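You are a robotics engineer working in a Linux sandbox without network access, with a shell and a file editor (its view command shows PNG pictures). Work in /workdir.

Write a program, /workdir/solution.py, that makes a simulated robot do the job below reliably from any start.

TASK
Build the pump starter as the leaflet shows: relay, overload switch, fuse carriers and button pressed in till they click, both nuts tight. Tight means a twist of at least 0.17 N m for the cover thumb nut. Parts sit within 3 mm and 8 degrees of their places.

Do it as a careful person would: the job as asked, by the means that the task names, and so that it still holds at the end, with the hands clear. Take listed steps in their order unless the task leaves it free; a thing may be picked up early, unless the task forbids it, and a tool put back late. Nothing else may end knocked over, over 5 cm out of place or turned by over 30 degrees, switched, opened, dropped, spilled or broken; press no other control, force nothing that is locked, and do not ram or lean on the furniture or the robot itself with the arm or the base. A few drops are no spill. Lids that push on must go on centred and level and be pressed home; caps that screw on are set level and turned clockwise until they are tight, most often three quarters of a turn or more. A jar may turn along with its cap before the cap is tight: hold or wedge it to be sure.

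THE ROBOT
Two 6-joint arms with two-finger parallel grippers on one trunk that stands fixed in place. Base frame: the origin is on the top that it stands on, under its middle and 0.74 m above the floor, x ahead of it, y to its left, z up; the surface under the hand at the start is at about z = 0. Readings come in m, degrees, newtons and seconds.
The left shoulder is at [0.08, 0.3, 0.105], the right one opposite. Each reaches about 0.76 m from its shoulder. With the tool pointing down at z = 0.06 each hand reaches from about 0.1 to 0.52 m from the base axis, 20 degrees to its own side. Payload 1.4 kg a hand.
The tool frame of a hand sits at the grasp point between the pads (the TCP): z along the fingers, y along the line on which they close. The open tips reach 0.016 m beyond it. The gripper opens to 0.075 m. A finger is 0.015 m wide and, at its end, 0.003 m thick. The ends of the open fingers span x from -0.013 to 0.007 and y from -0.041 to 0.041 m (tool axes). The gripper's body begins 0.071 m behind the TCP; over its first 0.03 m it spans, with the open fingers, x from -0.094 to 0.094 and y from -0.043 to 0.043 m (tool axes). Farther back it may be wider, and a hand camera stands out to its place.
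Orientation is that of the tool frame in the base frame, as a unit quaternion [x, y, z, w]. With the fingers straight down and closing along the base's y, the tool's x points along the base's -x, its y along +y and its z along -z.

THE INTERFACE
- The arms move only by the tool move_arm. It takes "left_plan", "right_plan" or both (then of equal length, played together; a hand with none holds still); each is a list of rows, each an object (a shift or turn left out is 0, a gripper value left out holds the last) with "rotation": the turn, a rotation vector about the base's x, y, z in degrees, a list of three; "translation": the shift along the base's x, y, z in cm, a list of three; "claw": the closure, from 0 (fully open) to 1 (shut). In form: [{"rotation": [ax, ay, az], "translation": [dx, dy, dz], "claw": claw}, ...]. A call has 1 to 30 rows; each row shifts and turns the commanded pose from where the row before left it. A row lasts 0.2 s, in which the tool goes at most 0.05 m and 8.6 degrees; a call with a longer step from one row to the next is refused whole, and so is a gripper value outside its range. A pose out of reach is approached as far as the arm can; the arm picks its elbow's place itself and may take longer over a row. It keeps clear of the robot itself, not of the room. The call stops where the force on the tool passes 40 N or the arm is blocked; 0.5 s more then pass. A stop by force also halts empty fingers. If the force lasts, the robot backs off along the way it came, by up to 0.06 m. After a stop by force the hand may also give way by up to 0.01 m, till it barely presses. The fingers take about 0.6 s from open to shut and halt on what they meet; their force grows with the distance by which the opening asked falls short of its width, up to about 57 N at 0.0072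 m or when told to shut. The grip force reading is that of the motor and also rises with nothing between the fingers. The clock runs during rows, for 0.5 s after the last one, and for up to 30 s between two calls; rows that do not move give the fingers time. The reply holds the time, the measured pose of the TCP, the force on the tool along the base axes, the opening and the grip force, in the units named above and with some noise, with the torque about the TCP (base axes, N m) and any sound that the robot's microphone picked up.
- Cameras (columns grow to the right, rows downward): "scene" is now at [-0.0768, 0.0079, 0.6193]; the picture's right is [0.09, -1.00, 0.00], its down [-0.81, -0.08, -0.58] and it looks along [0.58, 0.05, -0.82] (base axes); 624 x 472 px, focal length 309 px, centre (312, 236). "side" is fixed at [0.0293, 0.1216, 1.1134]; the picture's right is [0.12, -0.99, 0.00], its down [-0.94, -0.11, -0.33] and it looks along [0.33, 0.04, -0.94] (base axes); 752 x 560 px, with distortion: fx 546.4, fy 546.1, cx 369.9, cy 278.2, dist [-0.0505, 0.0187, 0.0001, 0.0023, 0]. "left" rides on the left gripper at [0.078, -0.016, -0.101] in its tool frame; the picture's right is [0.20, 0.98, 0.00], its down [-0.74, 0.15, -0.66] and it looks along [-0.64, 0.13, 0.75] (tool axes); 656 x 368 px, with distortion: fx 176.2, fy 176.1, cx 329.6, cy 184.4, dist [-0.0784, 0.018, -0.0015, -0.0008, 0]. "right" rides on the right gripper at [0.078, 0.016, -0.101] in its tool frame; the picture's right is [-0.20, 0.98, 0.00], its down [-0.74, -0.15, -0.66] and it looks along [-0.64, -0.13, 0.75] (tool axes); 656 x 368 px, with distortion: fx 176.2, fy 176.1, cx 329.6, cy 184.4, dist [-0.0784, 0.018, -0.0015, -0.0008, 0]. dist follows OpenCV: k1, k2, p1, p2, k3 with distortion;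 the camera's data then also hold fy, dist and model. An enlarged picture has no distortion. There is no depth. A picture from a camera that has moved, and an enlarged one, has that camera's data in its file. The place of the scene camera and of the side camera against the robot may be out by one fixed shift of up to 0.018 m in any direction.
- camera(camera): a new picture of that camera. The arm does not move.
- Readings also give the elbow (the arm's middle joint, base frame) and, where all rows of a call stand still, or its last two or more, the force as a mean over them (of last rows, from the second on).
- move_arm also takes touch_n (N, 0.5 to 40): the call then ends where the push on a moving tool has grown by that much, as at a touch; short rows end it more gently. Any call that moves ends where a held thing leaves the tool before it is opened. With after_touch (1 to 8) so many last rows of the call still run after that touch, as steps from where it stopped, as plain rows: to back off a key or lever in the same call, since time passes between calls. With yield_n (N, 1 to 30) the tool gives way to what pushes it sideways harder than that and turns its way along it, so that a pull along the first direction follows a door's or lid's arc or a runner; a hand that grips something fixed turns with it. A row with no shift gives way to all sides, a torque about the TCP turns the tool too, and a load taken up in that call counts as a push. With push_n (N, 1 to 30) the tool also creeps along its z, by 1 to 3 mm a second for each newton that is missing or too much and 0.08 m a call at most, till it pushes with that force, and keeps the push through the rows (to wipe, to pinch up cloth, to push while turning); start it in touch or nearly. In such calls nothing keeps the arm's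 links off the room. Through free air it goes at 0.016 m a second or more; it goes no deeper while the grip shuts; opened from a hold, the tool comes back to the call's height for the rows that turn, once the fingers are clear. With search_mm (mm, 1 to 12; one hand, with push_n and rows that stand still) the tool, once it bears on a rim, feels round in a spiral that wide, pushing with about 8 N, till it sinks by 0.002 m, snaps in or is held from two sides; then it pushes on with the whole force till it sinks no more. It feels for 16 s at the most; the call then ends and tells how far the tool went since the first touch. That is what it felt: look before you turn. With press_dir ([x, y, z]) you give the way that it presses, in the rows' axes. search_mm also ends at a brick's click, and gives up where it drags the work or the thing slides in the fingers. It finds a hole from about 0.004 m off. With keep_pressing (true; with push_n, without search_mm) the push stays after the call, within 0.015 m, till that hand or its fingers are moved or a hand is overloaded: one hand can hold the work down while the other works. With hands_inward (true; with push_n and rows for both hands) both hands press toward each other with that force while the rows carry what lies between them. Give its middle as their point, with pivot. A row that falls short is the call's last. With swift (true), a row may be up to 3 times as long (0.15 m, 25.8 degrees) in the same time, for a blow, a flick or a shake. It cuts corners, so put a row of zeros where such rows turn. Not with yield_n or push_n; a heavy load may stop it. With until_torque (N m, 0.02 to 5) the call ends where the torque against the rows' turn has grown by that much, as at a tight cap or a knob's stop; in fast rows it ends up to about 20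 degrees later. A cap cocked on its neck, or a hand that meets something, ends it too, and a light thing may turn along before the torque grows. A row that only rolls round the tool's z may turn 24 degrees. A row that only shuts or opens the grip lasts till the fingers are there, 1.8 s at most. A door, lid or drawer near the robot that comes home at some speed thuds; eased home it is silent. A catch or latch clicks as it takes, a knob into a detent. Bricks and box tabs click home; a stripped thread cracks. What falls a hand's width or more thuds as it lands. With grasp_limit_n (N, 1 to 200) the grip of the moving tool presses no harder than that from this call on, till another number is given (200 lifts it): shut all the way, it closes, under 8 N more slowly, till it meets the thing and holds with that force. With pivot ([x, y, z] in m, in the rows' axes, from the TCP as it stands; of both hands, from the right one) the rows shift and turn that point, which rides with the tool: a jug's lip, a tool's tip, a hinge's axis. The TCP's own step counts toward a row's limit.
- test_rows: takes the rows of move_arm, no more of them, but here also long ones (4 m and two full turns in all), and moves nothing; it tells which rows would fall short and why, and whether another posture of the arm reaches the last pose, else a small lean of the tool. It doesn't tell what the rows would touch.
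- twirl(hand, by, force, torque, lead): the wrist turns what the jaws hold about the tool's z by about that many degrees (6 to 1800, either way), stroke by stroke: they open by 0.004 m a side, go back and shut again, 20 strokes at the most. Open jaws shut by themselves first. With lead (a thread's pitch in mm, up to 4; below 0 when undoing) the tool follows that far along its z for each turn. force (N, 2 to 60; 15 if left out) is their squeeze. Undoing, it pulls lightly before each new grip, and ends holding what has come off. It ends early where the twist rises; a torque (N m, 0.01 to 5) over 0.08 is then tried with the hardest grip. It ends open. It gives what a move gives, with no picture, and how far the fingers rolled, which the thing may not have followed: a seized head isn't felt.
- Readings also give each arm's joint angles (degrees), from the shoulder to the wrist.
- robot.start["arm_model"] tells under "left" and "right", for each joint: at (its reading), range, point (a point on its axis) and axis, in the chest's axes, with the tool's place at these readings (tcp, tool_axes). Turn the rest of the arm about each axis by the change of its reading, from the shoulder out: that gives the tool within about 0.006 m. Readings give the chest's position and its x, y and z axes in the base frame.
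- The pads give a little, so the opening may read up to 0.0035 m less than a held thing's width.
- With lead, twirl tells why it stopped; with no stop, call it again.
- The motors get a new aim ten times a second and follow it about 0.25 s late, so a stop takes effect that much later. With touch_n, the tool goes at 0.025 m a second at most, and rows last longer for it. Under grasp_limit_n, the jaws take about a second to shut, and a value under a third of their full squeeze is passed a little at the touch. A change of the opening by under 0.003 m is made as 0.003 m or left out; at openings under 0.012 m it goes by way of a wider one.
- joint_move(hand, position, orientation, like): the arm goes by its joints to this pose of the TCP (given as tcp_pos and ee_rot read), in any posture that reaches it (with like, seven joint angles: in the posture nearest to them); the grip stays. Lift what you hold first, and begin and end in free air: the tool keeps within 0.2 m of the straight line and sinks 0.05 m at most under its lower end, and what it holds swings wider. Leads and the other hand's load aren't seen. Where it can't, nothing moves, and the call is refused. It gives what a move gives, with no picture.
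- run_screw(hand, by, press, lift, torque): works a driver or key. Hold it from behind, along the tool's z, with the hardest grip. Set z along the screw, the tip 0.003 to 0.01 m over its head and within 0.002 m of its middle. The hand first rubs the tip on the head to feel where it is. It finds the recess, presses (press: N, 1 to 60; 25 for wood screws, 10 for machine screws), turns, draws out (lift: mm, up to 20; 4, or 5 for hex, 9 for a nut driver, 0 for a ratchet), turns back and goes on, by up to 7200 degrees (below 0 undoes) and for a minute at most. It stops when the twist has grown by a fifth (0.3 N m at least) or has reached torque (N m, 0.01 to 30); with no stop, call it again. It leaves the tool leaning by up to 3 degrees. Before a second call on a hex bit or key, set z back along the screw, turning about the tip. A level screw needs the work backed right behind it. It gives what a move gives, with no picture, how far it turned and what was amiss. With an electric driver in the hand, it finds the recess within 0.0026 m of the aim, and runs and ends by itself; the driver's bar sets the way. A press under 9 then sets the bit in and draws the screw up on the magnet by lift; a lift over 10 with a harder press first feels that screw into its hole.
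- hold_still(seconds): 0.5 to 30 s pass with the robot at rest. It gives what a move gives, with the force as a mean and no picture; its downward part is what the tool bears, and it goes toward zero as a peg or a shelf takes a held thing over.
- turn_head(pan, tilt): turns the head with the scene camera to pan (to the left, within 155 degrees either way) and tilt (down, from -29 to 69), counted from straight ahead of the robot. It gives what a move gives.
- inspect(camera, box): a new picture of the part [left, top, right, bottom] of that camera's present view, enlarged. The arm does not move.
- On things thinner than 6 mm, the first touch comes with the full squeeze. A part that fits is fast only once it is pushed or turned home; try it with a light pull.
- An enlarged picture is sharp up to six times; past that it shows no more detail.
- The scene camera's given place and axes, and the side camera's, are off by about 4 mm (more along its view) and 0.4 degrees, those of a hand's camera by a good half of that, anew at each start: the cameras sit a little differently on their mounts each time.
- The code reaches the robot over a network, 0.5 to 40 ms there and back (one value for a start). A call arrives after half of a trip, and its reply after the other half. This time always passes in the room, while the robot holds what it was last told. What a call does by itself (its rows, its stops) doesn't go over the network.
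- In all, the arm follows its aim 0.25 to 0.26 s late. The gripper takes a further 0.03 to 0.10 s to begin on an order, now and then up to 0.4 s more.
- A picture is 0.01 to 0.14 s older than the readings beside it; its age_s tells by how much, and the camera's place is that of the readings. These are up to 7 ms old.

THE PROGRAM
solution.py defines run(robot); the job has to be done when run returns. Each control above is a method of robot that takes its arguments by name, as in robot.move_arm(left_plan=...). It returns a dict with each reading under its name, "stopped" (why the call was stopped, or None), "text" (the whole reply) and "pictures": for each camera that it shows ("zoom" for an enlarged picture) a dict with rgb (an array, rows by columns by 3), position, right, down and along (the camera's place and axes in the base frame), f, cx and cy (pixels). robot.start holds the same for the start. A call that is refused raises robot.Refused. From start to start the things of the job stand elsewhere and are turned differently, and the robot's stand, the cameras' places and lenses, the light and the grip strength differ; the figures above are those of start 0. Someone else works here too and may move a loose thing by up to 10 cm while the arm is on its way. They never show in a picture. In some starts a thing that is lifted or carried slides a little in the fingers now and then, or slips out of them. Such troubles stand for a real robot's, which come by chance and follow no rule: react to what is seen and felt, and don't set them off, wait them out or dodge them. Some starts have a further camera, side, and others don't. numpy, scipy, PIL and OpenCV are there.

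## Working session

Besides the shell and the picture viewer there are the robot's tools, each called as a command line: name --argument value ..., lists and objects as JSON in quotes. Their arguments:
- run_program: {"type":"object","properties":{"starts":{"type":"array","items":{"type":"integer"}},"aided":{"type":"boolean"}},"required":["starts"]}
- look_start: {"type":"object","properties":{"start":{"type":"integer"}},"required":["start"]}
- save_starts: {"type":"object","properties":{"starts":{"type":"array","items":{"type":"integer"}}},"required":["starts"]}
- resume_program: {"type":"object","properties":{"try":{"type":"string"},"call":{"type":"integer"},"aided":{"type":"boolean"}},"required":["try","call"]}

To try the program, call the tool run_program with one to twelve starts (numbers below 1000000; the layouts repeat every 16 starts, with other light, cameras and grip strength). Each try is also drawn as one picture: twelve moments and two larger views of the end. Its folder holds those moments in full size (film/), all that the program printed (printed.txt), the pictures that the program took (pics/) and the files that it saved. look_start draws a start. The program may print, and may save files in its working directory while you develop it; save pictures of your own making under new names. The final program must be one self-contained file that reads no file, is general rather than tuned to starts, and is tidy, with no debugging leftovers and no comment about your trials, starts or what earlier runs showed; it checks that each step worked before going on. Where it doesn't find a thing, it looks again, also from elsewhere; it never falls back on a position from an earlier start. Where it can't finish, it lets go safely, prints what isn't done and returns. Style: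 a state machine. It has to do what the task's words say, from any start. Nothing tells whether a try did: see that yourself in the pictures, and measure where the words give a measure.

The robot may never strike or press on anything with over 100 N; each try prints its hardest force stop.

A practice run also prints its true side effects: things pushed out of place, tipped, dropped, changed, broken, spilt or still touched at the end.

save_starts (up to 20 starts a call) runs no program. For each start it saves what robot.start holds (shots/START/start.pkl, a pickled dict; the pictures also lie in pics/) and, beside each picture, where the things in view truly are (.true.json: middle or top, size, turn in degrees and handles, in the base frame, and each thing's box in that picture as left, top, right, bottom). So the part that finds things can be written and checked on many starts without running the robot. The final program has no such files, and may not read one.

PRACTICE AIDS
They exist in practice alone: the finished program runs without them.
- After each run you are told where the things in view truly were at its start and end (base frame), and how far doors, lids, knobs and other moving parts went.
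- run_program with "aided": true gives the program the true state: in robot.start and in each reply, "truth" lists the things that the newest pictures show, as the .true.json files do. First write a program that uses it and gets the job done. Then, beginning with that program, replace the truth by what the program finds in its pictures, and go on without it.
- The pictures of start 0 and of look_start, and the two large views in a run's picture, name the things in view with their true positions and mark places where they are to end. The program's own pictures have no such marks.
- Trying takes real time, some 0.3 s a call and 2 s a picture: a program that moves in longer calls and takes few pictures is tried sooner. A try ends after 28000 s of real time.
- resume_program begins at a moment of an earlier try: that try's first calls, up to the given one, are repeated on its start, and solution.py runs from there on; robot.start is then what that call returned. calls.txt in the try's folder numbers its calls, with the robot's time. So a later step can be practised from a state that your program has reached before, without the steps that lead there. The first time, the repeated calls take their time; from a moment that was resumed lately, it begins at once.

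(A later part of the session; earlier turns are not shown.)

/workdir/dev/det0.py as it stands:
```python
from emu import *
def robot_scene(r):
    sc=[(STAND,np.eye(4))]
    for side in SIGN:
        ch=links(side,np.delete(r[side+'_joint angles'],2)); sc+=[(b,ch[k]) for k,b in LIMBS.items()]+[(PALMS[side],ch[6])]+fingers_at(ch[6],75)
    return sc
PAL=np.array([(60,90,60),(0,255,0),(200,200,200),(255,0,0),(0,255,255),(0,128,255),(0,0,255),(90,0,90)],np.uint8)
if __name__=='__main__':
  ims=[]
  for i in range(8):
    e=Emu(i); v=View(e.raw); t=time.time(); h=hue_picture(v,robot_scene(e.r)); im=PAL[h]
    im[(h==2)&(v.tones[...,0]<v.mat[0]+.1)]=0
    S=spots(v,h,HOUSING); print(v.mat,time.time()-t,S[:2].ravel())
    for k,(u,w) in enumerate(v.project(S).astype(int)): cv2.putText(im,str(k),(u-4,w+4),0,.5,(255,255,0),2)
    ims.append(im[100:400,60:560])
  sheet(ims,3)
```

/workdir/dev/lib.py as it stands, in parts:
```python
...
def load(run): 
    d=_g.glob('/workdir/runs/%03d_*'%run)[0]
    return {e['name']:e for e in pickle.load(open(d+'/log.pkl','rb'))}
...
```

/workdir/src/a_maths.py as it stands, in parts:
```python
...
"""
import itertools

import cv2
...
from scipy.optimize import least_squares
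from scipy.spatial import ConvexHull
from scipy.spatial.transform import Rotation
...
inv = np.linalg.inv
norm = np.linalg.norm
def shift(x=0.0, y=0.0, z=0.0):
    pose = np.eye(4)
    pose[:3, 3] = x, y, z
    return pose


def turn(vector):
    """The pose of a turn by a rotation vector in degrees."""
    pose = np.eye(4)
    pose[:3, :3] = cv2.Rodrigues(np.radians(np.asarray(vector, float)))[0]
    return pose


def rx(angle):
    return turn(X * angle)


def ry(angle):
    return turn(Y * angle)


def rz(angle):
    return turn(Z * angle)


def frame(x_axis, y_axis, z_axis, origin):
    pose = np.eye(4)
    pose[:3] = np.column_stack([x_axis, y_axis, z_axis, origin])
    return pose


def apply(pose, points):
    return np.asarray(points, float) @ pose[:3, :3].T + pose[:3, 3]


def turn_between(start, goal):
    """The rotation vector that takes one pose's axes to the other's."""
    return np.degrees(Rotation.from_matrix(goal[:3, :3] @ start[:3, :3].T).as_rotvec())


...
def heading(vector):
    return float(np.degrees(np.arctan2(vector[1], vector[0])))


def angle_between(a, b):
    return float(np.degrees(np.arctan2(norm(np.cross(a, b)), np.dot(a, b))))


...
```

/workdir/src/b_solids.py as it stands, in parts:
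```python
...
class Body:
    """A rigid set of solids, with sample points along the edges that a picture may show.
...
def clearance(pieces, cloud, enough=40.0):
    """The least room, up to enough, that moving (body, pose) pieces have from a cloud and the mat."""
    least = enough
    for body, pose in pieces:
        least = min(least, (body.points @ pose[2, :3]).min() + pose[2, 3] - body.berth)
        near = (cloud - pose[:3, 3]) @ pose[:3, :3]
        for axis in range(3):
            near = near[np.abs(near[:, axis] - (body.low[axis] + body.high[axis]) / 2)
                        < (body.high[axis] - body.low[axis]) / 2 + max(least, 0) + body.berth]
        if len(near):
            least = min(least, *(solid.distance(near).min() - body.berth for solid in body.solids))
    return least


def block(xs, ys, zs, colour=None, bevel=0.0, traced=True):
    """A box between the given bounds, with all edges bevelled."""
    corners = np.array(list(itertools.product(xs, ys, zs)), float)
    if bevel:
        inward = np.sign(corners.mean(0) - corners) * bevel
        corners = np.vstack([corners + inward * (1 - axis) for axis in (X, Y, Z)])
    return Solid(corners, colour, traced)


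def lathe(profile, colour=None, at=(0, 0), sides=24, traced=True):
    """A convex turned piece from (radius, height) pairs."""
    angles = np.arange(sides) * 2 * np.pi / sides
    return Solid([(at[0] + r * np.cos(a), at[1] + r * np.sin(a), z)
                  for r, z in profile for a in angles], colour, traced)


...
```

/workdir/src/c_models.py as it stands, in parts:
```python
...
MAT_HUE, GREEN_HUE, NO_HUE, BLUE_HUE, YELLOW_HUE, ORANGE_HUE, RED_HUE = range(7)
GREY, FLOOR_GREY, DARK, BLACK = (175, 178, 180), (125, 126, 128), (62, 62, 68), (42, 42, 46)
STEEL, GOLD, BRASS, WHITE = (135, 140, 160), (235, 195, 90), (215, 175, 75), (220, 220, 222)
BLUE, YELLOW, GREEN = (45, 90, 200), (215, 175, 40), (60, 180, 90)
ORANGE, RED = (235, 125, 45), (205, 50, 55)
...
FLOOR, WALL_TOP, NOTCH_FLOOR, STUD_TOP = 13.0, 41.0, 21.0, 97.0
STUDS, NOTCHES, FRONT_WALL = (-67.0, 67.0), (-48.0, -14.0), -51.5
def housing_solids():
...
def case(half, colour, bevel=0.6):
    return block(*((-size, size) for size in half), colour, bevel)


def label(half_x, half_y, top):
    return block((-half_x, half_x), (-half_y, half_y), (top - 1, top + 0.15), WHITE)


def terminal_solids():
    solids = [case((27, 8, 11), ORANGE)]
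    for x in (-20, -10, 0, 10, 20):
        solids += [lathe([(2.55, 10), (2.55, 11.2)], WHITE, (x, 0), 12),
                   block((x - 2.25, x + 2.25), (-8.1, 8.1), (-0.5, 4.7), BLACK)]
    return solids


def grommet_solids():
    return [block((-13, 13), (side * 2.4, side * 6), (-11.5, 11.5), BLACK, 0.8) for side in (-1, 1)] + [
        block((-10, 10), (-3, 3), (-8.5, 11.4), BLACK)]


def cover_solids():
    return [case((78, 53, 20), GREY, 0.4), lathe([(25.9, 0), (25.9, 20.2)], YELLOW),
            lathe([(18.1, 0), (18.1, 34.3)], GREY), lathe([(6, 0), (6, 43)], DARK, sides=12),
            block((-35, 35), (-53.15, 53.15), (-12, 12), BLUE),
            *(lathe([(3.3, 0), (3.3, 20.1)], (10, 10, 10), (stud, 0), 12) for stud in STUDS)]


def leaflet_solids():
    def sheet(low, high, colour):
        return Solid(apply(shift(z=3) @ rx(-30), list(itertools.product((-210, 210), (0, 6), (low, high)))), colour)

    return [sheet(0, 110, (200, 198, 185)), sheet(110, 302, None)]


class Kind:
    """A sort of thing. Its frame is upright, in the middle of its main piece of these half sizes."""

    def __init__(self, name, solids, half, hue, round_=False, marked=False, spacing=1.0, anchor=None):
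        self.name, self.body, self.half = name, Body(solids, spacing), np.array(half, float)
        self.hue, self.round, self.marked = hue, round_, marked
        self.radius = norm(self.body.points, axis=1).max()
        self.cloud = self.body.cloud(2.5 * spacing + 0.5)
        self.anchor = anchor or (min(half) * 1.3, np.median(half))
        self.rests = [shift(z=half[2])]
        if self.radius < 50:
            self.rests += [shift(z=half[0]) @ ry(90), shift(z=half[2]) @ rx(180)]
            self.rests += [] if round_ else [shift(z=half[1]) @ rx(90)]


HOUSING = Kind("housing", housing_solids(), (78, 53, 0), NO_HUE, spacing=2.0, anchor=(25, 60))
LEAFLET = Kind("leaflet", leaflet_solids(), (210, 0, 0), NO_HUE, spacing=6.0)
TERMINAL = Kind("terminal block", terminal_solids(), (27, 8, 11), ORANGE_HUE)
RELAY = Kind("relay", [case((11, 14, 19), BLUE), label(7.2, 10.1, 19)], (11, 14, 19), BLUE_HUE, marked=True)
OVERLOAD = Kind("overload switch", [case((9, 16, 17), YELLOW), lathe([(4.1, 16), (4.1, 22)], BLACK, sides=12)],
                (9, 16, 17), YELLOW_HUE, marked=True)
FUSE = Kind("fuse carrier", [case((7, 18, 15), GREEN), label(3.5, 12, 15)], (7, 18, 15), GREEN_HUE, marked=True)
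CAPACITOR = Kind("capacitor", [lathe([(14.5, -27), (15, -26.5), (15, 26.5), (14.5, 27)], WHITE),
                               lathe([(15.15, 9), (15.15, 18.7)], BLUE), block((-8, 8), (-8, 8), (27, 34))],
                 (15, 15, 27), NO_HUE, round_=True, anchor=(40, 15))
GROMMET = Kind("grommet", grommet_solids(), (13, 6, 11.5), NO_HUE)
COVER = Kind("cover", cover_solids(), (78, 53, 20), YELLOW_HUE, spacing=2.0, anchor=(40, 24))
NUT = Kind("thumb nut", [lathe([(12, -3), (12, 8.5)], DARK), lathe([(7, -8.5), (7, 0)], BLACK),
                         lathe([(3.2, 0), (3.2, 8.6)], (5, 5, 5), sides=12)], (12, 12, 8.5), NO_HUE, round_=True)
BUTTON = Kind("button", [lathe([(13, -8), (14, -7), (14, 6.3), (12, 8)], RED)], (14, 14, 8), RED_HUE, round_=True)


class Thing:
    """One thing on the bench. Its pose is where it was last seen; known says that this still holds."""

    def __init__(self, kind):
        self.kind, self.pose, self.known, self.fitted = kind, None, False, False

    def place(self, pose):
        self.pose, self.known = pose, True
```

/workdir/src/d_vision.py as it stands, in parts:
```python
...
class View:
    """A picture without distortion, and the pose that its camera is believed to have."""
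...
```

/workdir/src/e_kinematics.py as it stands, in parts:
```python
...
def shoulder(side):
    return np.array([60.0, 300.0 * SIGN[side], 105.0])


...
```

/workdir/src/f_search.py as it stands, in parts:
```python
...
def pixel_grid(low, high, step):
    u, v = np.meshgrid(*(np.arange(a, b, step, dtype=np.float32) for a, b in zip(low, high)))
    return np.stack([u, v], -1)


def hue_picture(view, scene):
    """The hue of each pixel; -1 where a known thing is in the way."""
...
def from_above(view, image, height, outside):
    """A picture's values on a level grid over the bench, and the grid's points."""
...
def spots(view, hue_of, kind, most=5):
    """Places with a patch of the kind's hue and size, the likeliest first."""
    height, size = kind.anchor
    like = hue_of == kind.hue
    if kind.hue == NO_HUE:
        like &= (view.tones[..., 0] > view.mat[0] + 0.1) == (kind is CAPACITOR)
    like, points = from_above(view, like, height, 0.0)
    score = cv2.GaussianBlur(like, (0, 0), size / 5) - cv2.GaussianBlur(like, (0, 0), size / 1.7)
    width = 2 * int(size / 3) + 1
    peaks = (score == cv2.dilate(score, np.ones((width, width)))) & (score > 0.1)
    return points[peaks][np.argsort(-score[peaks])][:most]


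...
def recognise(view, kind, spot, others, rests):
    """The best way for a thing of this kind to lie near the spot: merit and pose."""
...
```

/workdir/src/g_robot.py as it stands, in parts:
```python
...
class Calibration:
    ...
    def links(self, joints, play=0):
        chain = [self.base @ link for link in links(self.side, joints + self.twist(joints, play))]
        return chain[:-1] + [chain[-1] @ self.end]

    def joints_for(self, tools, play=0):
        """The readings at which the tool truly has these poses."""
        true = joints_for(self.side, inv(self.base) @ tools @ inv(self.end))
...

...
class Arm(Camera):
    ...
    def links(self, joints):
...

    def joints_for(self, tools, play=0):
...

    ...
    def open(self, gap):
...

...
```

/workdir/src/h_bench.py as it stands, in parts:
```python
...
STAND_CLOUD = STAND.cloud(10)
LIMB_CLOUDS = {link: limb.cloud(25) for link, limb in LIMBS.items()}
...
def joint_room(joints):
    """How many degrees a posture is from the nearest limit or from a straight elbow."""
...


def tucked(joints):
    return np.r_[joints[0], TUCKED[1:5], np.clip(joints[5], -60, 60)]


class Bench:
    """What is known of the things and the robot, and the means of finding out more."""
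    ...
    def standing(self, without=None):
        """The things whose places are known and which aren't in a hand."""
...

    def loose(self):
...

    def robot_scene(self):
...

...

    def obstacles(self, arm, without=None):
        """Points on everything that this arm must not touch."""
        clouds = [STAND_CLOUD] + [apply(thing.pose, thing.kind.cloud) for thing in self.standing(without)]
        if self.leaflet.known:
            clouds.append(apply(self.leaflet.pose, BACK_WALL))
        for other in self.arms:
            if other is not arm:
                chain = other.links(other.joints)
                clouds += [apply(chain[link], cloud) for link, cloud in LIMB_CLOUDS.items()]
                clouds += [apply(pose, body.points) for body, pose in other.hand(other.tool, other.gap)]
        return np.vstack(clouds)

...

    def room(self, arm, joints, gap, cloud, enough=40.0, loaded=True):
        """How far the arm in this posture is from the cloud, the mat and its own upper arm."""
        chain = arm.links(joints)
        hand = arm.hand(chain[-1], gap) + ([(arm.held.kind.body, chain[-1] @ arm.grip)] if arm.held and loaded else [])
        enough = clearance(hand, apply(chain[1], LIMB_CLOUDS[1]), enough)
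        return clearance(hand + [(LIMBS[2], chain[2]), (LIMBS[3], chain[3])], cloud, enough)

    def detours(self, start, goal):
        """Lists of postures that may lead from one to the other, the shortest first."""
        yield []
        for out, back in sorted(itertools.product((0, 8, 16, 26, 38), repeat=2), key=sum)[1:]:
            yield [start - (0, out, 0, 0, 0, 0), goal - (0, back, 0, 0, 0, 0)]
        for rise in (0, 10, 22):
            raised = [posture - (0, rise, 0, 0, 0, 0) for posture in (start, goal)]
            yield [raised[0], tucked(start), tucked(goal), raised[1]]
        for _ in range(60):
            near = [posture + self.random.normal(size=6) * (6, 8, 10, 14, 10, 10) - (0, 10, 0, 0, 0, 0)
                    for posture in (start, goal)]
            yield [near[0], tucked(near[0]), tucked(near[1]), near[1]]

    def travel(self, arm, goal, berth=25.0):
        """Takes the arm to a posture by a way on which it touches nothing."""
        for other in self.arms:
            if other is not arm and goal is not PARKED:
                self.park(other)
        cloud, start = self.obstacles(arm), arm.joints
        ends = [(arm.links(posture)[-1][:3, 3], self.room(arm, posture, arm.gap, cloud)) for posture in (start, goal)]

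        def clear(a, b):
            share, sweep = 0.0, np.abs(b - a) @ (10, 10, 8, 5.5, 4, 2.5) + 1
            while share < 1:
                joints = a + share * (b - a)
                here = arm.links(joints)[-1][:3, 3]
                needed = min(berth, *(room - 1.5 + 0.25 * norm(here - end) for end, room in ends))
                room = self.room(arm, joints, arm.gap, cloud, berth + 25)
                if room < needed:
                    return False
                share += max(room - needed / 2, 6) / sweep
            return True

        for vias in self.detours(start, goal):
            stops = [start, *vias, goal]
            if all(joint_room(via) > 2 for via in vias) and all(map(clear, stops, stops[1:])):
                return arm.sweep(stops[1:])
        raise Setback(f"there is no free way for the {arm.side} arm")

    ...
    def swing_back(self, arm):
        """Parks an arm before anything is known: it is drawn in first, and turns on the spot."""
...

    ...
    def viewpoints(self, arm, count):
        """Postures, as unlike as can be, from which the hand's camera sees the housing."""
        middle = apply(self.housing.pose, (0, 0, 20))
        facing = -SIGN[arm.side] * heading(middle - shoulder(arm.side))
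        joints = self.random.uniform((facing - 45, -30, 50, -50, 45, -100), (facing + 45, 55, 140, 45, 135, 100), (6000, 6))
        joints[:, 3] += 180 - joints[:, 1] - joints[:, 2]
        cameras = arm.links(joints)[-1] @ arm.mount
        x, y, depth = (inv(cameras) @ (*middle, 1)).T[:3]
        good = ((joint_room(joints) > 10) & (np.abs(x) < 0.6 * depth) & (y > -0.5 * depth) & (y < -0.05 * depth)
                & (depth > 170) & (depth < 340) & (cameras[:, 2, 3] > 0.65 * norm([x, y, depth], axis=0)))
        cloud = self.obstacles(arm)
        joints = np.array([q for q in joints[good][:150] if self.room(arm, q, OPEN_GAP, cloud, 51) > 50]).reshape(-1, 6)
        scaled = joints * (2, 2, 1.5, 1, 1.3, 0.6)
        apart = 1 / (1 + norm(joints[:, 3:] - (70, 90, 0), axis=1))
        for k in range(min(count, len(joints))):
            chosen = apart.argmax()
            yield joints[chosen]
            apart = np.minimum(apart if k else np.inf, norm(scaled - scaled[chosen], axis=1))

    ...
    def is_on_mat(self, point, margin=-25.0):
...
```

View /tmp/a.png

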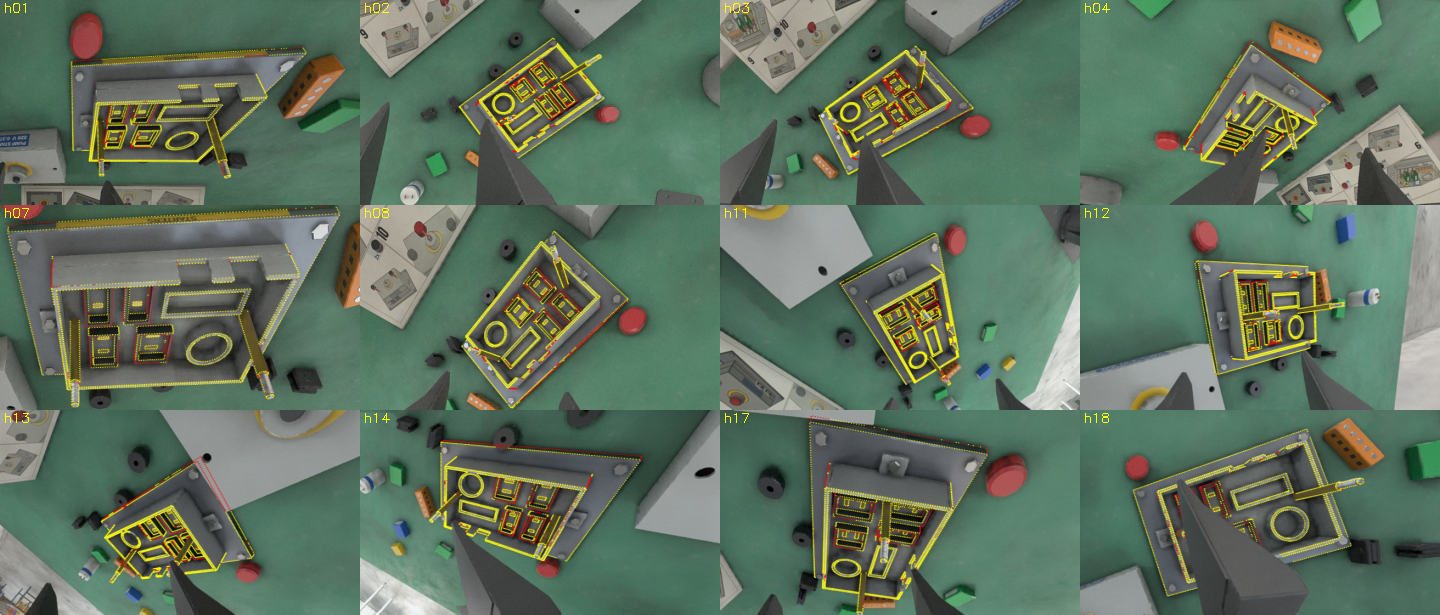

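```bash
cd /workdir; python3 - <<'E'
s=open('src/b_solids.py').read()
s=s.replace('''        least = min(least, (body.points @ pose[2, :3]).min() + pose[2, 3] - body.berth)
''','').replace('''"""The least room, up to enough, that moving (body, pose) pieces have from a cloud and the mat."""''','''"""The least room, up to enough, that moving (body, pose) pieces have from a cloud of points."""''')
s=s.replace('''def block(xs''','''def altitude(pieces):
    """The least room that (body, pose or poses) pieces have above the mat."""
    return np.min([(pose[..., 2, :3] @ body.points.T).min(-1) + pose[..., 2, 3] - body.berth
                   for body, pose in pieces], 0)


def block(xs''')
open('src/b_solids.py','w').write(s)
s=open('src/h_bench.py').read()
a=s.index("    def room(self"); b=s.index("    def detours(")
s=s[:a]+'''    def room(self, arm, joints, cloud):
        """How far the arm and its load are, in this posture, from the cloud and the mat."""
        chain = arm.links(joints)
        hand = arm.hand(chain[-1], arm.gap) + ([(arm.held.kind.body, chain[-1] @ arm.grip)] if arm.held else [])
        return arm_room(hand, chain, cloud, min(70.0, altitude(hand)))

'''+s[b:]
s=s.replace("self.room(arm, posture, arm.gap, cloud))","self.room(arm, posture, cloud))").replace("self.room(arm, joints, arm.gap, cloud, berth + 25)","self.room(arm, joints, cloud)").replace("self.room(arm, q, OPEN_GAP, cloud, 51) > 50","self.room(arm, q, cloud) > 50")
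s=s.replace('''def tucked(joints):''','''def arm_room(hand, chain, cloud, enough):
    """The room, up to enough, that a hand's pieces and the limbs have from a cloud and the upper arm."""
    enough = clearance(hand, apply(chain[1], LIMB_CLOUDS[1]), enough)
    return clearance(hand + [(LIMBS[2], chain[2]), (LIMBS[3], chain[3])], cloud, enough)


def tucked(joints):''')
open('src/h_bench.py','w').write(s)
s=open('src/c_models.py').read()
a=s.index('class Kind:'); b=s.index('class Thing:')
s=s[:a]+'''class Kind:
    """A sort of thing. Its frame is upright, in the middle of its main piece of these half sizes.

    patch: the height and size of the patch of its hue by which it is spotted. marked: a label or
    knob tells its top, and it is laid out on its side. handle: the half sizes and the height of
    the piece to grip, of which the fingers take bite.
    """

    def __init__(self, name, solids, half, hue, round_=False, marked=False, spacing=1.0,
                 patch=None, handle=None, bite=15.0):
        self.name, self.body, self.half = name, Body(solids, spacing), np.array(half, float)
        self.hue, self.round, self.marked, self.bite = hue, round_, marked, bite
        self.radius = norm(self.body.points, axis=1).max()
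        self.cloud = self.body.cloud(2.5 * spacing + 0.5)
        self.patch = patch or (min(half) * 1.3, np.median(half))
        self.handle = handle or (half, 0.0)
        self.rests = [shift(z=half[2])]
        if self.radius < 50:
            self.rests += [shift(z=half[0]) @ ry(90), shift(z=half[2]) @ rx(180)]
            self.rests += [] if round_ else [shift(z=half[1]) @ rx(90)]


HOUSING = Kind("housing", housing_solids(), (78, 53, 0), NO_HUE, spacing=2.0, patch=(25, 60))
LEAFLET = Kind("leaflet", leaflet_solids(), (210, 0, 0), NO_HUE, spacing=6.0)
TERMINAL = Kind("terminal block", terminal_solids(), (27, 8, 11), ORANGE_HUE, bite=10.5)
RELAY = Kind("relay", [case((11, 14, 19), BLUE), label(7.2, 10.1, 19)], (11, 14, 19), BLUE_HUE, marked=True)
OVERLOAD = Kind("overload switch", [case((9, 16, 17), YELLOW), lathe([(4.1, 16), (4.1, 22)], BLACK, sides=12)],
                (9, 16, 17), YELLOW_HUE, marked=True)
FUSE = Kind("fuse carrier", [case((7, 18, 15), GREEN), label(3.5, 12, 15)], (7, 18, 15), GREEN_HUE,
            marked=True, bite=14)
CAPACITOR = Kind("capacitor", [lathe([(14.5, -27), (15, -26.5), (15, 26.5), (14.5, 27)], WHITE),
                               lathe([(15.15, 9), (15.15, 18.7)], BLUE), block((-8, 8), (-8, 8), (27, 34))],
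                 (15, 15, 27), NO_HUE, round_=True, patch=(40, 15), bite=19)
GROMMET = Kind("grommet", grommet_solids(), (13, 6, 11.5), NO_HUE, bite=12)
COVER = Kind("cover", cover_solids(), (78, 53, 20), YELLOW_HUE, spacing=2.0, patch=(40, 24),
             handle=((18.1, 18.1, 7.15), 27.15), bite=11)
NUT = Kind("thumb nut", [lathe([(12, -3), (12, 8.5)], DARK), lathe([(7, -8.5), (7, 0)], BLACK),
                         lathe([(3.2, 0), (3.2, 8.6)], (5, 5, 5), sides=12)],
           (12, 12, 8.5), NO_HUE, round_=True, bite=11.5)
BUTTON = Kind("button", [lathe([(13, -8), (14, -7), (14, 6.3), (12, 8)], RED)], (14, 14, 8), RED_HUE,
              round_=True, bite=11)


class Step:
    """One step of the leaflet: a kind of part and its seat in the housing's frame.

    entry: how far it goes down from where it first meets its seat. lift: how high above the seat
    it is clear of what is round it. finish: what has to happen to it there.
    """

    def __init__(self, kind, place, entry, lift, finish):
        self.kind, self.entry, self.lift, self.finish = kind, entry, lift, finish
        self.seat = shift(*place) @ shift(z=kind.half[2])


COVER_TOP = WALL_TOP + 2 * COVER.half[2]
STEPS = [Step(TERMINAL, (-31, -17, FLOOR), 8, 36, "seat"),
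         Step(RELAY, (2, 26, FLOOR), 9, 36, "click"),
         Step(OVERLOAD, (44, 27, FLOOR), 9, 36, "click"),
         Step(FUSE, (18, -23, FLOOR), 9, 36, "click"),
         Step(FUSE, (48, -23, FLOOR), 9, 36, "click"),
         Step(CAPACITOR, (-44, 25, FLOOR), 14, 36, "seat"),
         *(Step(GROMMET, (notch, FRONT_WALL, NOTCH_FLOOR - 3), 23, 36, "seat") for notch in NOTCHES),
         Step(COVER, (0, 0, WALL_TOP), 19, 66, "seat"),
         *(Step(NUT, (stud, 0, COVER_TOP), 16, 28, "tighten") for stud in STUDS),
         Step(BUTTON, (0, 0, COVER_TOP + 14.3), 9, 25, "click")]


'''+s[b:]
open('src/c_models.py','w').write(s)
s=open('src/f_search.py').read()
s=s.replace("kind.anchor","kind.patch")
open('src/f_search.py','w').write(s)
E
cat > src/i_plan.py <<'E'
# --------------------------------------------------------------------------------------------
# Planning: which hand takes a part how, and where it is set down on the way
# --------------------------------------------------------------------------------------------

PICK_SPREAD, SEAT_SPREAD = 16.0, 7.0
PICK_LIFT, TRANSFER_COST = 32.0, 8.0


@functools.cache
def grasps(kind):
    """The tool's poses in a part's frame, the widths that they grip, and how poor each is."""
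    (half, height), found = kind.handle, []
    tumbles = len(kind.rests) > 1
    sides = [(rz(azimuth), azimuth % 180 == 0) for azimuth in range(0, 360, 15 if half[0] == half[1] else 90)]
    if kind in (RELAY, FUSE):
        sides += [(rx(90), True), (rx(-90), True)]
    for side, square in sides:
        depth, width, top = half if half[0] == half[1] else np.abs(side[:3, :3].T) @ half
        for base in (0, 90, 180, 270) if tumbles and (square or not kind.round) else (0,):
            start = shift(z=height) @ side @ ry(base)
            extent = depth if base % 180 else top
            bite = min(kind.bite, 2 * extent - 3.5) / 2
            for tilt in (0, -12, 12, -24, 24, -32):
                hand = ry(tilt) @ DOWN @ shift(2, 0, bite - TIP)
                lowest = apply(hand, [(-5.8, 0, TIP), (5.7, 0, TIP)])[:, 2].min()
                found.append((start @ shift(z=extent - 2 * bite - lowest) @ hand, 2 * width,
                              (tilt / 22) ** 2 + max(0, width - depth) / 10))
            short = 0.8 * max(0, 10.5 - min(depth, top))
            for tilt in (37, 42, 46) if tumbles and (square or not kind.round) else ():
                found.append((start @ ry(tilt) @ shift(z=short) @ DOWN @ shift(z=-TIP), 2 * width, 4.0))
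    return tuple(map(np.array, zip(*found)))


def leaning(tools, places):
    """The turns by which parts are left leaning when set down, to keep a slanted hand off the mat."""
    slant = np.degrees(np.arcsin(tools[..., 2, 0]))
    angles = np.clip(slant - 38, 0, 8) + np.clip(slant + 47, -8, 0)
    axes = tools[..., :3, 1] * np.radians(angles)[..., None]
    turns = np.tile(np.eye(4), (*angles.shape, 1, 1))
    turns[..., :3, :3] = Rotation.from_rotvec(-axes.reshape(-1, 3)).as_matrix().reshape(*angles.shape, 3, 3)
    turns[..., :3, 3] = places[..., :3, 3] - (turns[..., :3, :3] @ places[..., :3, 3:])[..., 0]
    turns[..., 2, 3] += np.abs(angles) * 0.13
    return turns


def shortfall(room, least, ample):
    """A cost that is nothing with ample room, grows as it gets less, and is endless below least."""
    return np.where(room >= least, 6 * (np.maximum(ample - room, 0) / (ample - least)) ** 2, np.inf)


def seat_poses(bench, step):
    """The poses in which a step's part may sit."""
    return np.array([bench.housing.pose @ step.seat @ rz(yaw) for yaw in range(0, 360, 15 if step.kind.round else 180)])


def stopovers(bench, part, pose):
    """Poses on free mat for a part that now rests as in this pose, and how cramped each is."""
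    kind = part.kind
    cloud = np.vstack([STAND_CLOUD[STAND_CLOUD[:, 2] < 200]]
                      + [apply(thing.pose, thing.kind.cloud) for thing in bench.standing(part)])
    points = pixel_grid((90, -600), (540, 600), 10).reshape(-1, 2)
    free = cKDTree(cloud[:, :2]).query(points)[0] - norm(kind.half[:2])
    reach = np.min([norm(points - shoulder(side)[:2], axis=1) for side in SIGN], 0)
    best = {}
    for point, room, radius in sorted(zip(points, free, reach), key=lambda row: row[1]):
        if room > 14 and 190 < radius < 440 and bench.is_on_mat(point, kind.radius + 35):
            best[tuple(point // 90)] = point, room
    rests = [kind.rests[0]]
    if pose[2, 2] < 0.7:
        up = np.round(pose[2, :3] / np.abs(pose[2, :3]).max() * 0.501)
        ups = [up] if abs(up[2]) < 0.5 else [X, -X] if kind.round else [X, -X, Y, -Y]
        rests += [shift(z=kind.half @ np.abs(up)) @ turn(np.cross(up, Z) * 90) for up in ups]
    places = [(shift(*point) @ rz(yaw) @ rest, shortfall(room, 0, 70) / 3 + norm(point - pose[:2, 3]) / 300)
              for point, room in best.values() for yaw in range(0, 360, 20) for rest in rests]
    return np.array([place for place, _ in places]).reshape(-1, 4, 4), np.array([cost for _, cost in places])


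class Transfer:
    """One carry: the arm, the tool's pose in the part's frame, the width gripped, and where to."""

    def __init__(self, arm, grasp, width, target, final, cost):
        self.arm, self.grasp, self.width = arm, grasp, width
        self.target, self.final, self.cost = target, final, cost


class Route:
    """The search for the cheapest chain of carries that brings a part to its seat.

    Places are the part's poses: where it is, its seats, and stopovers on the mat. A hold is an
    arm with a grasp. Reach is worked out for all pairs at once, room only for those that are used.
    """

    def __init__(self, bench, step, part, carrier=None, shunned=()):
        self.bench, self.step, self.part, self.carrier = bench, step, part, carrier
        poses, widths, costs = grasps(step.kind)
        self.holds = [(arm, *grasp) for arm in bench.arms for grasp in zip(poses, widths, costs)]
        if carrier:
            self.holds.append((carrier, inv(carrier.grip), carrier.gap, 0.0))
        self.shunned = shunned
        self.clouds = {arm: bench.obstacles(arm, part, alone=True) for arm in bench.arms}
        self.seats = len(seat_poses(bench, step))
        self.places = np.zeros((0, 4, 4))
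        self.pick, self.put = np.zeros((2, 0, len(self.holds)))
        self.checked = set()

    def add(self, places, extra, lift):
        """Adds places, with the cost of taking the part up and of leaving it there by each hold."""
        pick, put = np.full((2, len(places), len(self.holds)), np.inf)
        grips, poor = (np.array([hold[i] for hold in self.holds]) for i in (1, 3))
        for arm in self.bench.arms:
            mine = np.array([hold[0] is arm for hold in self.holds])
            rows, columns = np.nonzero(mine & (places[:, 2, :3] @ grips[:, :3, 2].T < -0.55))
            tools = places[rows] @ grips[columns]
            room = np.minimum(joint_room(arm.joints_for(tools)), joint_room(arm.joints_for(shift(z=lift) @ tools)) + 1)
            cost = shortfall(room, 4, 16) + poor[columns] / 2
            pick[rows, columns] = cost + shortfall(altitude(arm.hand(tools, 0)), 2.5, 6) / 2
            leant = leaning(tools, places[rows]) @ tools
            put[rows, columns] = cost + shortfall(altitude(arm.hand(leant, 0)), 2.5, 10) + extra[rows]
        self.places = np.concatenate([self.places, places])
        self.pick, self.put = np.vstack([self.pick, pick]), np.vstack([self.put, put])

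    def check(self, place, hold):
        """Adds the cost of being cramped to a pair."""
        arm, grasp, width, poor = self.holds[hold]
        seated = 0 < place <= self.seats
        tool = self.places[place] @ grasp
        hand = arm.hand(tool, width + (SEAT_SPREAD if seated else PICK_SPREAD))
        room = arm_room(hand, arm.links(arm.joints_for(tool)), self.clouds[arm], 10.0)
        cost = shortfall(room, 0.5, 4) + 2 * poor if seated else shortfall(room, 1.5, 10)
        if seated and self.step.finish == "tighten":
            cost += stroke_cost(self.bench, arm, tool, self.places[place], width, self.clouds[arm])
        cost += 6 * sum(other is arm and norm(pose - tool) < 4 and norm(turn_between(pose, tool)) < 20
                        for other, pose in self.shunned)
        self.pick[place, hold] += cost
        self.put[place, hold] += cost
        self.checked.add((place, hold))

    def cheapest(self):
        """The best chain as far as is known: its cost and a list of (from, hold, to)."""
        left = np.full(len(self.places), np.inf)
        left[1:1 + self.seats] = 0
        for _ in range(4):
            onward = (self.put + left[:, None])[1:]
            totals = self.pick + onward.min(0) + TRANSFER_COST
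            left = totals.min(1)
            left[1:1 + self.seats] = 0
        chain, place = [], 0
        while np.isfinite(left[0]) and not 0 < place <= self.seats:
            hold = totals[place].argmin()
            chain.append((place, hold, onward[:, hold].argmin() + 1))
            place = chain[-1][2]
        return left[0], chain

    def settle(self):
        for _ in range(600):
            cost, chain = self.cheapest()
            fresh = {(place, hold) for start, hold, end in chain for place in (start, end)} - self.checked
            if not fresh:
                return cost, chain
            for pair in fresh:
                self.check(*pair)
        return np.inf, []

    def first_transfer(self):
        """The first carry of the best chain, or None if there is no chain."""
        pose = self.carrier.tool @ self.carrier.grip if self.carrier else self.part.pose
        self.add(pose[None], np.zeros(1), PICK_LIFT)
        if self.carrier:
            self.pick[0] = np.r_[np.full(len(self.holds) - 1, np.inf), 0]
            self.checked.add((0, len(self.holds) - 1))
        self.add(seat_poses(self.bench, self.step), np.zeros(self.seats), self.step.lift)
        cost, chain = self.settle()
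        if cost > (3.5 if self.carrier else 2.5) * TRANSFER_COST:
            self.add(*stopovers(self.bench, self.part, self.part.pose), PICK_LIFT)
            if self.carrier:
                self.pick[1:, -1] = np.inf
            cost, chain = self.settle()
        if not chain:
            return None
        _, hold, end = chain[0]
        return Transfer(*self.holds[hold][:3], self.places[end], end <= self.seats, cost)


def stroke_range(bench, arm, tool, axis, gap, cloud):
    """How far the tool can turn about an upright axis each way: anticlockwise, clockwise."""
    about, limits = shift(*axis[:3, 3]), []
    for sign in (1, -1):
        limit = 0
        for angle in range(10, 71, 10):
            turned = about @ rz(sign * angle) @ inv(about) @ tool
            joints = arm.joints_for(turned)
            if joint_room(joints) < 5 or arm_room(arm.hand(turned, gap), arm.links(joints), cloud, 3.0) < 2:
                break
            limit = angle
        limits.append(limit)
    return limits


def stroke_cost(bench, arm, tool, axis, width, cloud):
    return shortfall(sum(stroke_range(bench, arm, tool, axis, width + SEAT_SPREAD, cloud)), 20, 120) * 2
E
python3 - <<'E'
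s=open('/workdir/src/a_maths.py').read()
s=s.replace("import itertools\n","import functools\nimport itertools\n").replace("import ConvexHull","import ConvexHull, cKDTree")
open('/workdir/src/a_maths.py','w').write(s)
s=open('/workdir/src/h_bench.py').read()
s=s.replace('''    def obstacles(self, arm, without=None):
        """Points on everything that this arm must not touch."""''','''    def obstacles(self, arm, without=None, alone=False):
        """Points on everything that this arm must not touch; alone leaves the other arm out."""''').replace("            if other is not arm:\n                chain","            if other is not arm and not alone:\n                chain")
open('/workdir/src/h_bench.py','w').write(s)
E
cd dev; cat > layouts.py <<'E'
"""housing poses of all 16 layouts from the side/scene pictures + truth -> layouts.pkl"""
from det0 import *
out={}
for i in range(16):
    s=pickle.load(open(f'/workdir/shots/{i}/start.pkl','rb')); rob=robot_scene(s); T={}
    for cam in ('scene','side','left','right'):
        J=json.load(open(f'/workdir/shots/{i}/pics/000_{cam}.true.json')); J=J if isinstance(J,list) else J['things']
        for t in J: T[(t['name'],tuple(t['centre']))]=t
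    best=0,None
    for cam in ('side','scene'):
        p=s['pictures'][cam]; v=View(p); big=View(dict(p,rgb=cv2.resize(v.rgb,None,fx=2,fy=2,interpolation=cv2.INTER_CUBIC),f=p['f']*2,fy=p.get('fy',p['f'])*2,cx=p['cx']*2,cy=p['cy']*2,dist=None))
        h=hue_picture(v,rob)
        for S in spots(v,h,HOUSING,4):
            if not(150<S[0]<600 and abs(S[1])<350): continue
            m,P=recognise(big,HOUSING,S,rob,HOUSING.rests)
            if m>best[0]: best=m,P
            if m>.5: break
        if cam=='side':
            mat,pts=from_above(v,h==MAT_HUE,0.,0.); outline=ConvexHull(pts[cv2.erode(mat,np.ones((7,7)))>0][:,:2]).equations
        if best[0]>.5: break
    H=shift(*best[1][:2,3])@rz(heading(best[1][:3,0])); out[i]=dict(H=H,T=list(T.values()),outline=outline,start={k:x for k,x in s.items()})
    print(i,'%.2f'%best[0],six(H)[[0,1,5]],len(T),'studs',[[int(norm(apply(H,(x,0,0))[:2]-shoulder(sd)[:2])) for sd in SIGN] for x in STUDS],flush=True)
pickle.dump(out,open('layouts.pkl','wb'))
E
time python3 layouts.py
```

```text
0 0.66 [ 316.33   88.91 -134.73] 13 studs [[344, 531], [332, 400]]
1 0.69 [311.5  133.87 -90.02] 13 studs [[270, 560], [342, 444]]
2 0.72 [ 379.96 -110.63  -89.88] 13 studs [[469, 409], [574, 342]]
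3 0.83 [ 372.54 -109.99  -90.07] 13 studs [[464, 404], [570, 335]]
4 0.71 [324.46 -49.62 -89.85] 13 studs [[386, 413], [493, 321]]
5 0.71 [381.69 185.23 -90.2 ] 13 studs [[325, 639], [369, 527]]
6 0.74 [258.62 200.45 -90.03] 13 studs [[201, 601], [259, 476]]
7 0.73 [ 375.98 -117.25  -89.77] 13 studs [[471, 402], [578, 336]]
8 0.81 [ 368.84 -112.36  -90.12] 13 studs [[463, 400], [570, 331]]
9 0.61 [372.17  -0.24 -90.01] 13 studs [[389, 481], [481, 389]]
10 0.76 [ 358.95 -107.38  -90.02] 13 studs [[453, 395], [560, 324]]
11 0.70 [ 384.24 -214.45  -89.83] 13 studs [[552, 358], [665, 324]]
12 0.77 [ 373.1  -206.81  -89.92] 13 studs [[539, 351], [653, 314]]
13 0.78 [ 364.84 -119.7   -90.  ] 13 studs [[466, 392], [574, 325]]
14 0.77 [322.2   45.53 -89.85] 13 studs [[322, 488], [414, 382]]
15 0.68 [ 366.62 -116.14  -90.13] 13 studs [[464, 396], [572, 327]]
real	0m47.294s
user	1m16.923s
sys	0m0.767s
```

```bash
cd /workdir/dev; cat > plan0.py <<'E'
from lib import *
LAY=pickle.load(open('/workdir/dev/layouts.pkl','rb'))
class Fake:
    def __init__(s,start):
        s.start=start; s.r=dict(start); s.pose={}; s.rows=0
        for side in SIGN:
            p=shift(*np.array(start[side+'_tcp_pos'])*1000); p[:3,:3]=Rotation.from_quat(start[side+'_ee_rot']).as_matrix(); s.pose[side]=p
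    def camera(s,camera): return s.start
    def move_arm(s,**k):
        for side in SIGN:
            for row in k.get(side+'_plan',[]):
                s.rows+=1; p=s.pose[side]; assert norm(row.get('translation',[0]))<=5 and norm(row.get('rotation',[0]))<=8.6
                q=turn(row.get('rotation',[0,0,0]))@p; q[:3,3]=p[:3,3]+np.array(row.get('translation',[0,0,0]))*10; s.pose[side]=q
                if 'claw' in row: s.r[side+'_finger_gap']=.075*(1-row['claw'])
            p=s.pose[side]; s.r[side+'_tcp_pos']=p[:3,3]/1000; s.r[side+'_ee_rot']=Rotation.from_matrix(p[:3,:3]).as_quat(); s.r[side+'_joint angles']=np.insert(joints_for(side,p),2,0)
        s.r['stopped']=None; return s.r
def bench_for(i,flip):
    L=LAY[i]; b=Bench(Fake(L['start']),[s.kind for s in STEPS]); b.housing.place(L['H']); b.mat_outline=L['outline']
    for a in b.arms: b.swing_back(a)
    for t in L['T']:
        c=np.array(t['centre'])*1000
        if t['name']=='leaflet': b.leaflet.place(shift(*c[:2])@rz(t['yaw'])@shift(0,-96.5,0)); continue
        p=[p for p in b.parts if not p.known and (p.kind.name in t['name'] if p.kind is not COVER else t['name']=='starter cover')][0]
        p.place(shift(*c[:2])@rz(t['yaw']+180*flip)@p.kind.rests[int(t['tilt']>0)])
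    return b
def hover(arm,tool,hs):
    for h in hs:
        q=arm.joints_for(shift(z=h)@tool)
        if joint_room(q)>3: return q
if __name__=='__main__':
  for i in map(int,sys.argv[1].split(',')):
   for flip in map(int,sys.argv[2]):
    b=bench_for(i,flip); out=[]; t0=time.time(); tt=0
    for step in STEPS:
        s=step.kind.name[:4]+':'
        for n in range(6):
            opts=[(Route(b,step,p).first_transfer(),p) for p in b.loose() if p.kind is step.kind]; opts=[o for o in opts if o[0]]
            if not opts: s+='FAIL'; part=[p for p in b.loose() if p.kind is step.kind][0]; part.pose=b.housing.pose@step.seat; part.fitted=True; break
            T,part=min(opts,key=lambda o:o[0].cost); a=T.arm; s+=a.side[0]+('%d'%T.cost if n==0 else '')
            t1=time.time()
            try:
                a.open(T.width+PICK_SPREAD); b.travel(a,hover(a,part.pose@T.grasp,(55,45,32))); a.held,a.grip=part,inv(T.grasp); a.open(T.width)
                b.travel(a,hover(a,T.target@T.grasp,(step.lift+25,step.lift+12,step.lift) if T.final else (55,45,32)))
            except Setback as e: s+='(NOWAY)'
            tt+=time.time()-t1; a.held=None; part.pose=T.target
            if T.final: part.fitted=True; s+='/%d'%angle_between(T.grasp[:3,2],-Z); break
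        out.append(s)
    print(i,flip,*out,'%.0fs travel %.0fs rows %d'%(time.time()-t0,tt,b.head.robot.rows),flush=True)
E
export OMP_NUM_THREADS=1 OPENBLAS_NUM_THREADS=1; (timeout 500 python3 plan0.py 0,1 0 > /tmp/o1 2>&1 & timeout 500 python3 plan0.py 2,14 0 > /tmp/o2 2>&1; wait); cat /tmp/o1 /tmp/o2
```

```text
0 0 term:l8(NOWAY)/0 rela:l20l/0 over:l34ll(NOWAY)/0 fuse:l20l(NOWAY)/0 fuse:l38l(NOWAY)r(NOWAY)/0 capa:l8(NOWAY)/12 grom:l9/12 grom:l9/12 cove:l9/12 thum:l8/12 thum:l11(NOWAY)/0 butt:l13(NOWAY)/24 34s travel 13s rows 532
1 0 term:l8(NOWAY)/0 rela:l25(NOWAY)l/0 over:l35ll(NOWAY)/0 fuse:l20l/0 fuse:l26(NOWAY)l/32 capa:l8/0 grom:l8(NOWAY)/0 grom:l8/0 cove:l9/12 thum:l8/0 thum:r11/12 butt:l9(NOWAY)/12 33s travel 9s rows 596
2 0 term:l12/12 rela:r31(NOWAY)r(NOWAY)r(NOWAY)/12 over:l25r(NOWAY)/0 fuse:l21r(NOWAY)/0 fuse:FAIL capa:l11(NOWAY)/24 grom:r8/0 grom:l10(NOWAY)/12 cove:r9/12 thum:r8/12 thum:r8/12 butt:r9/12 29s travel 5s rows 469
14 0 term:l8/0 rela:l26l/0 over:l37ll/12 fuse:l20(NOWAY)l(NOWAY)/0 fuse:l42(NOWAY)l(NOWAY)l(NOWAY)/32 capa:l8(NOWAY)/0 grom:l8/0 grom:l8/0 cove:r11(NOWAY)/24 thum:l8(NOWAY)/12 thum:r8(NOWAY)/12 butt:l9/12 41s travel 10s rows 428
```

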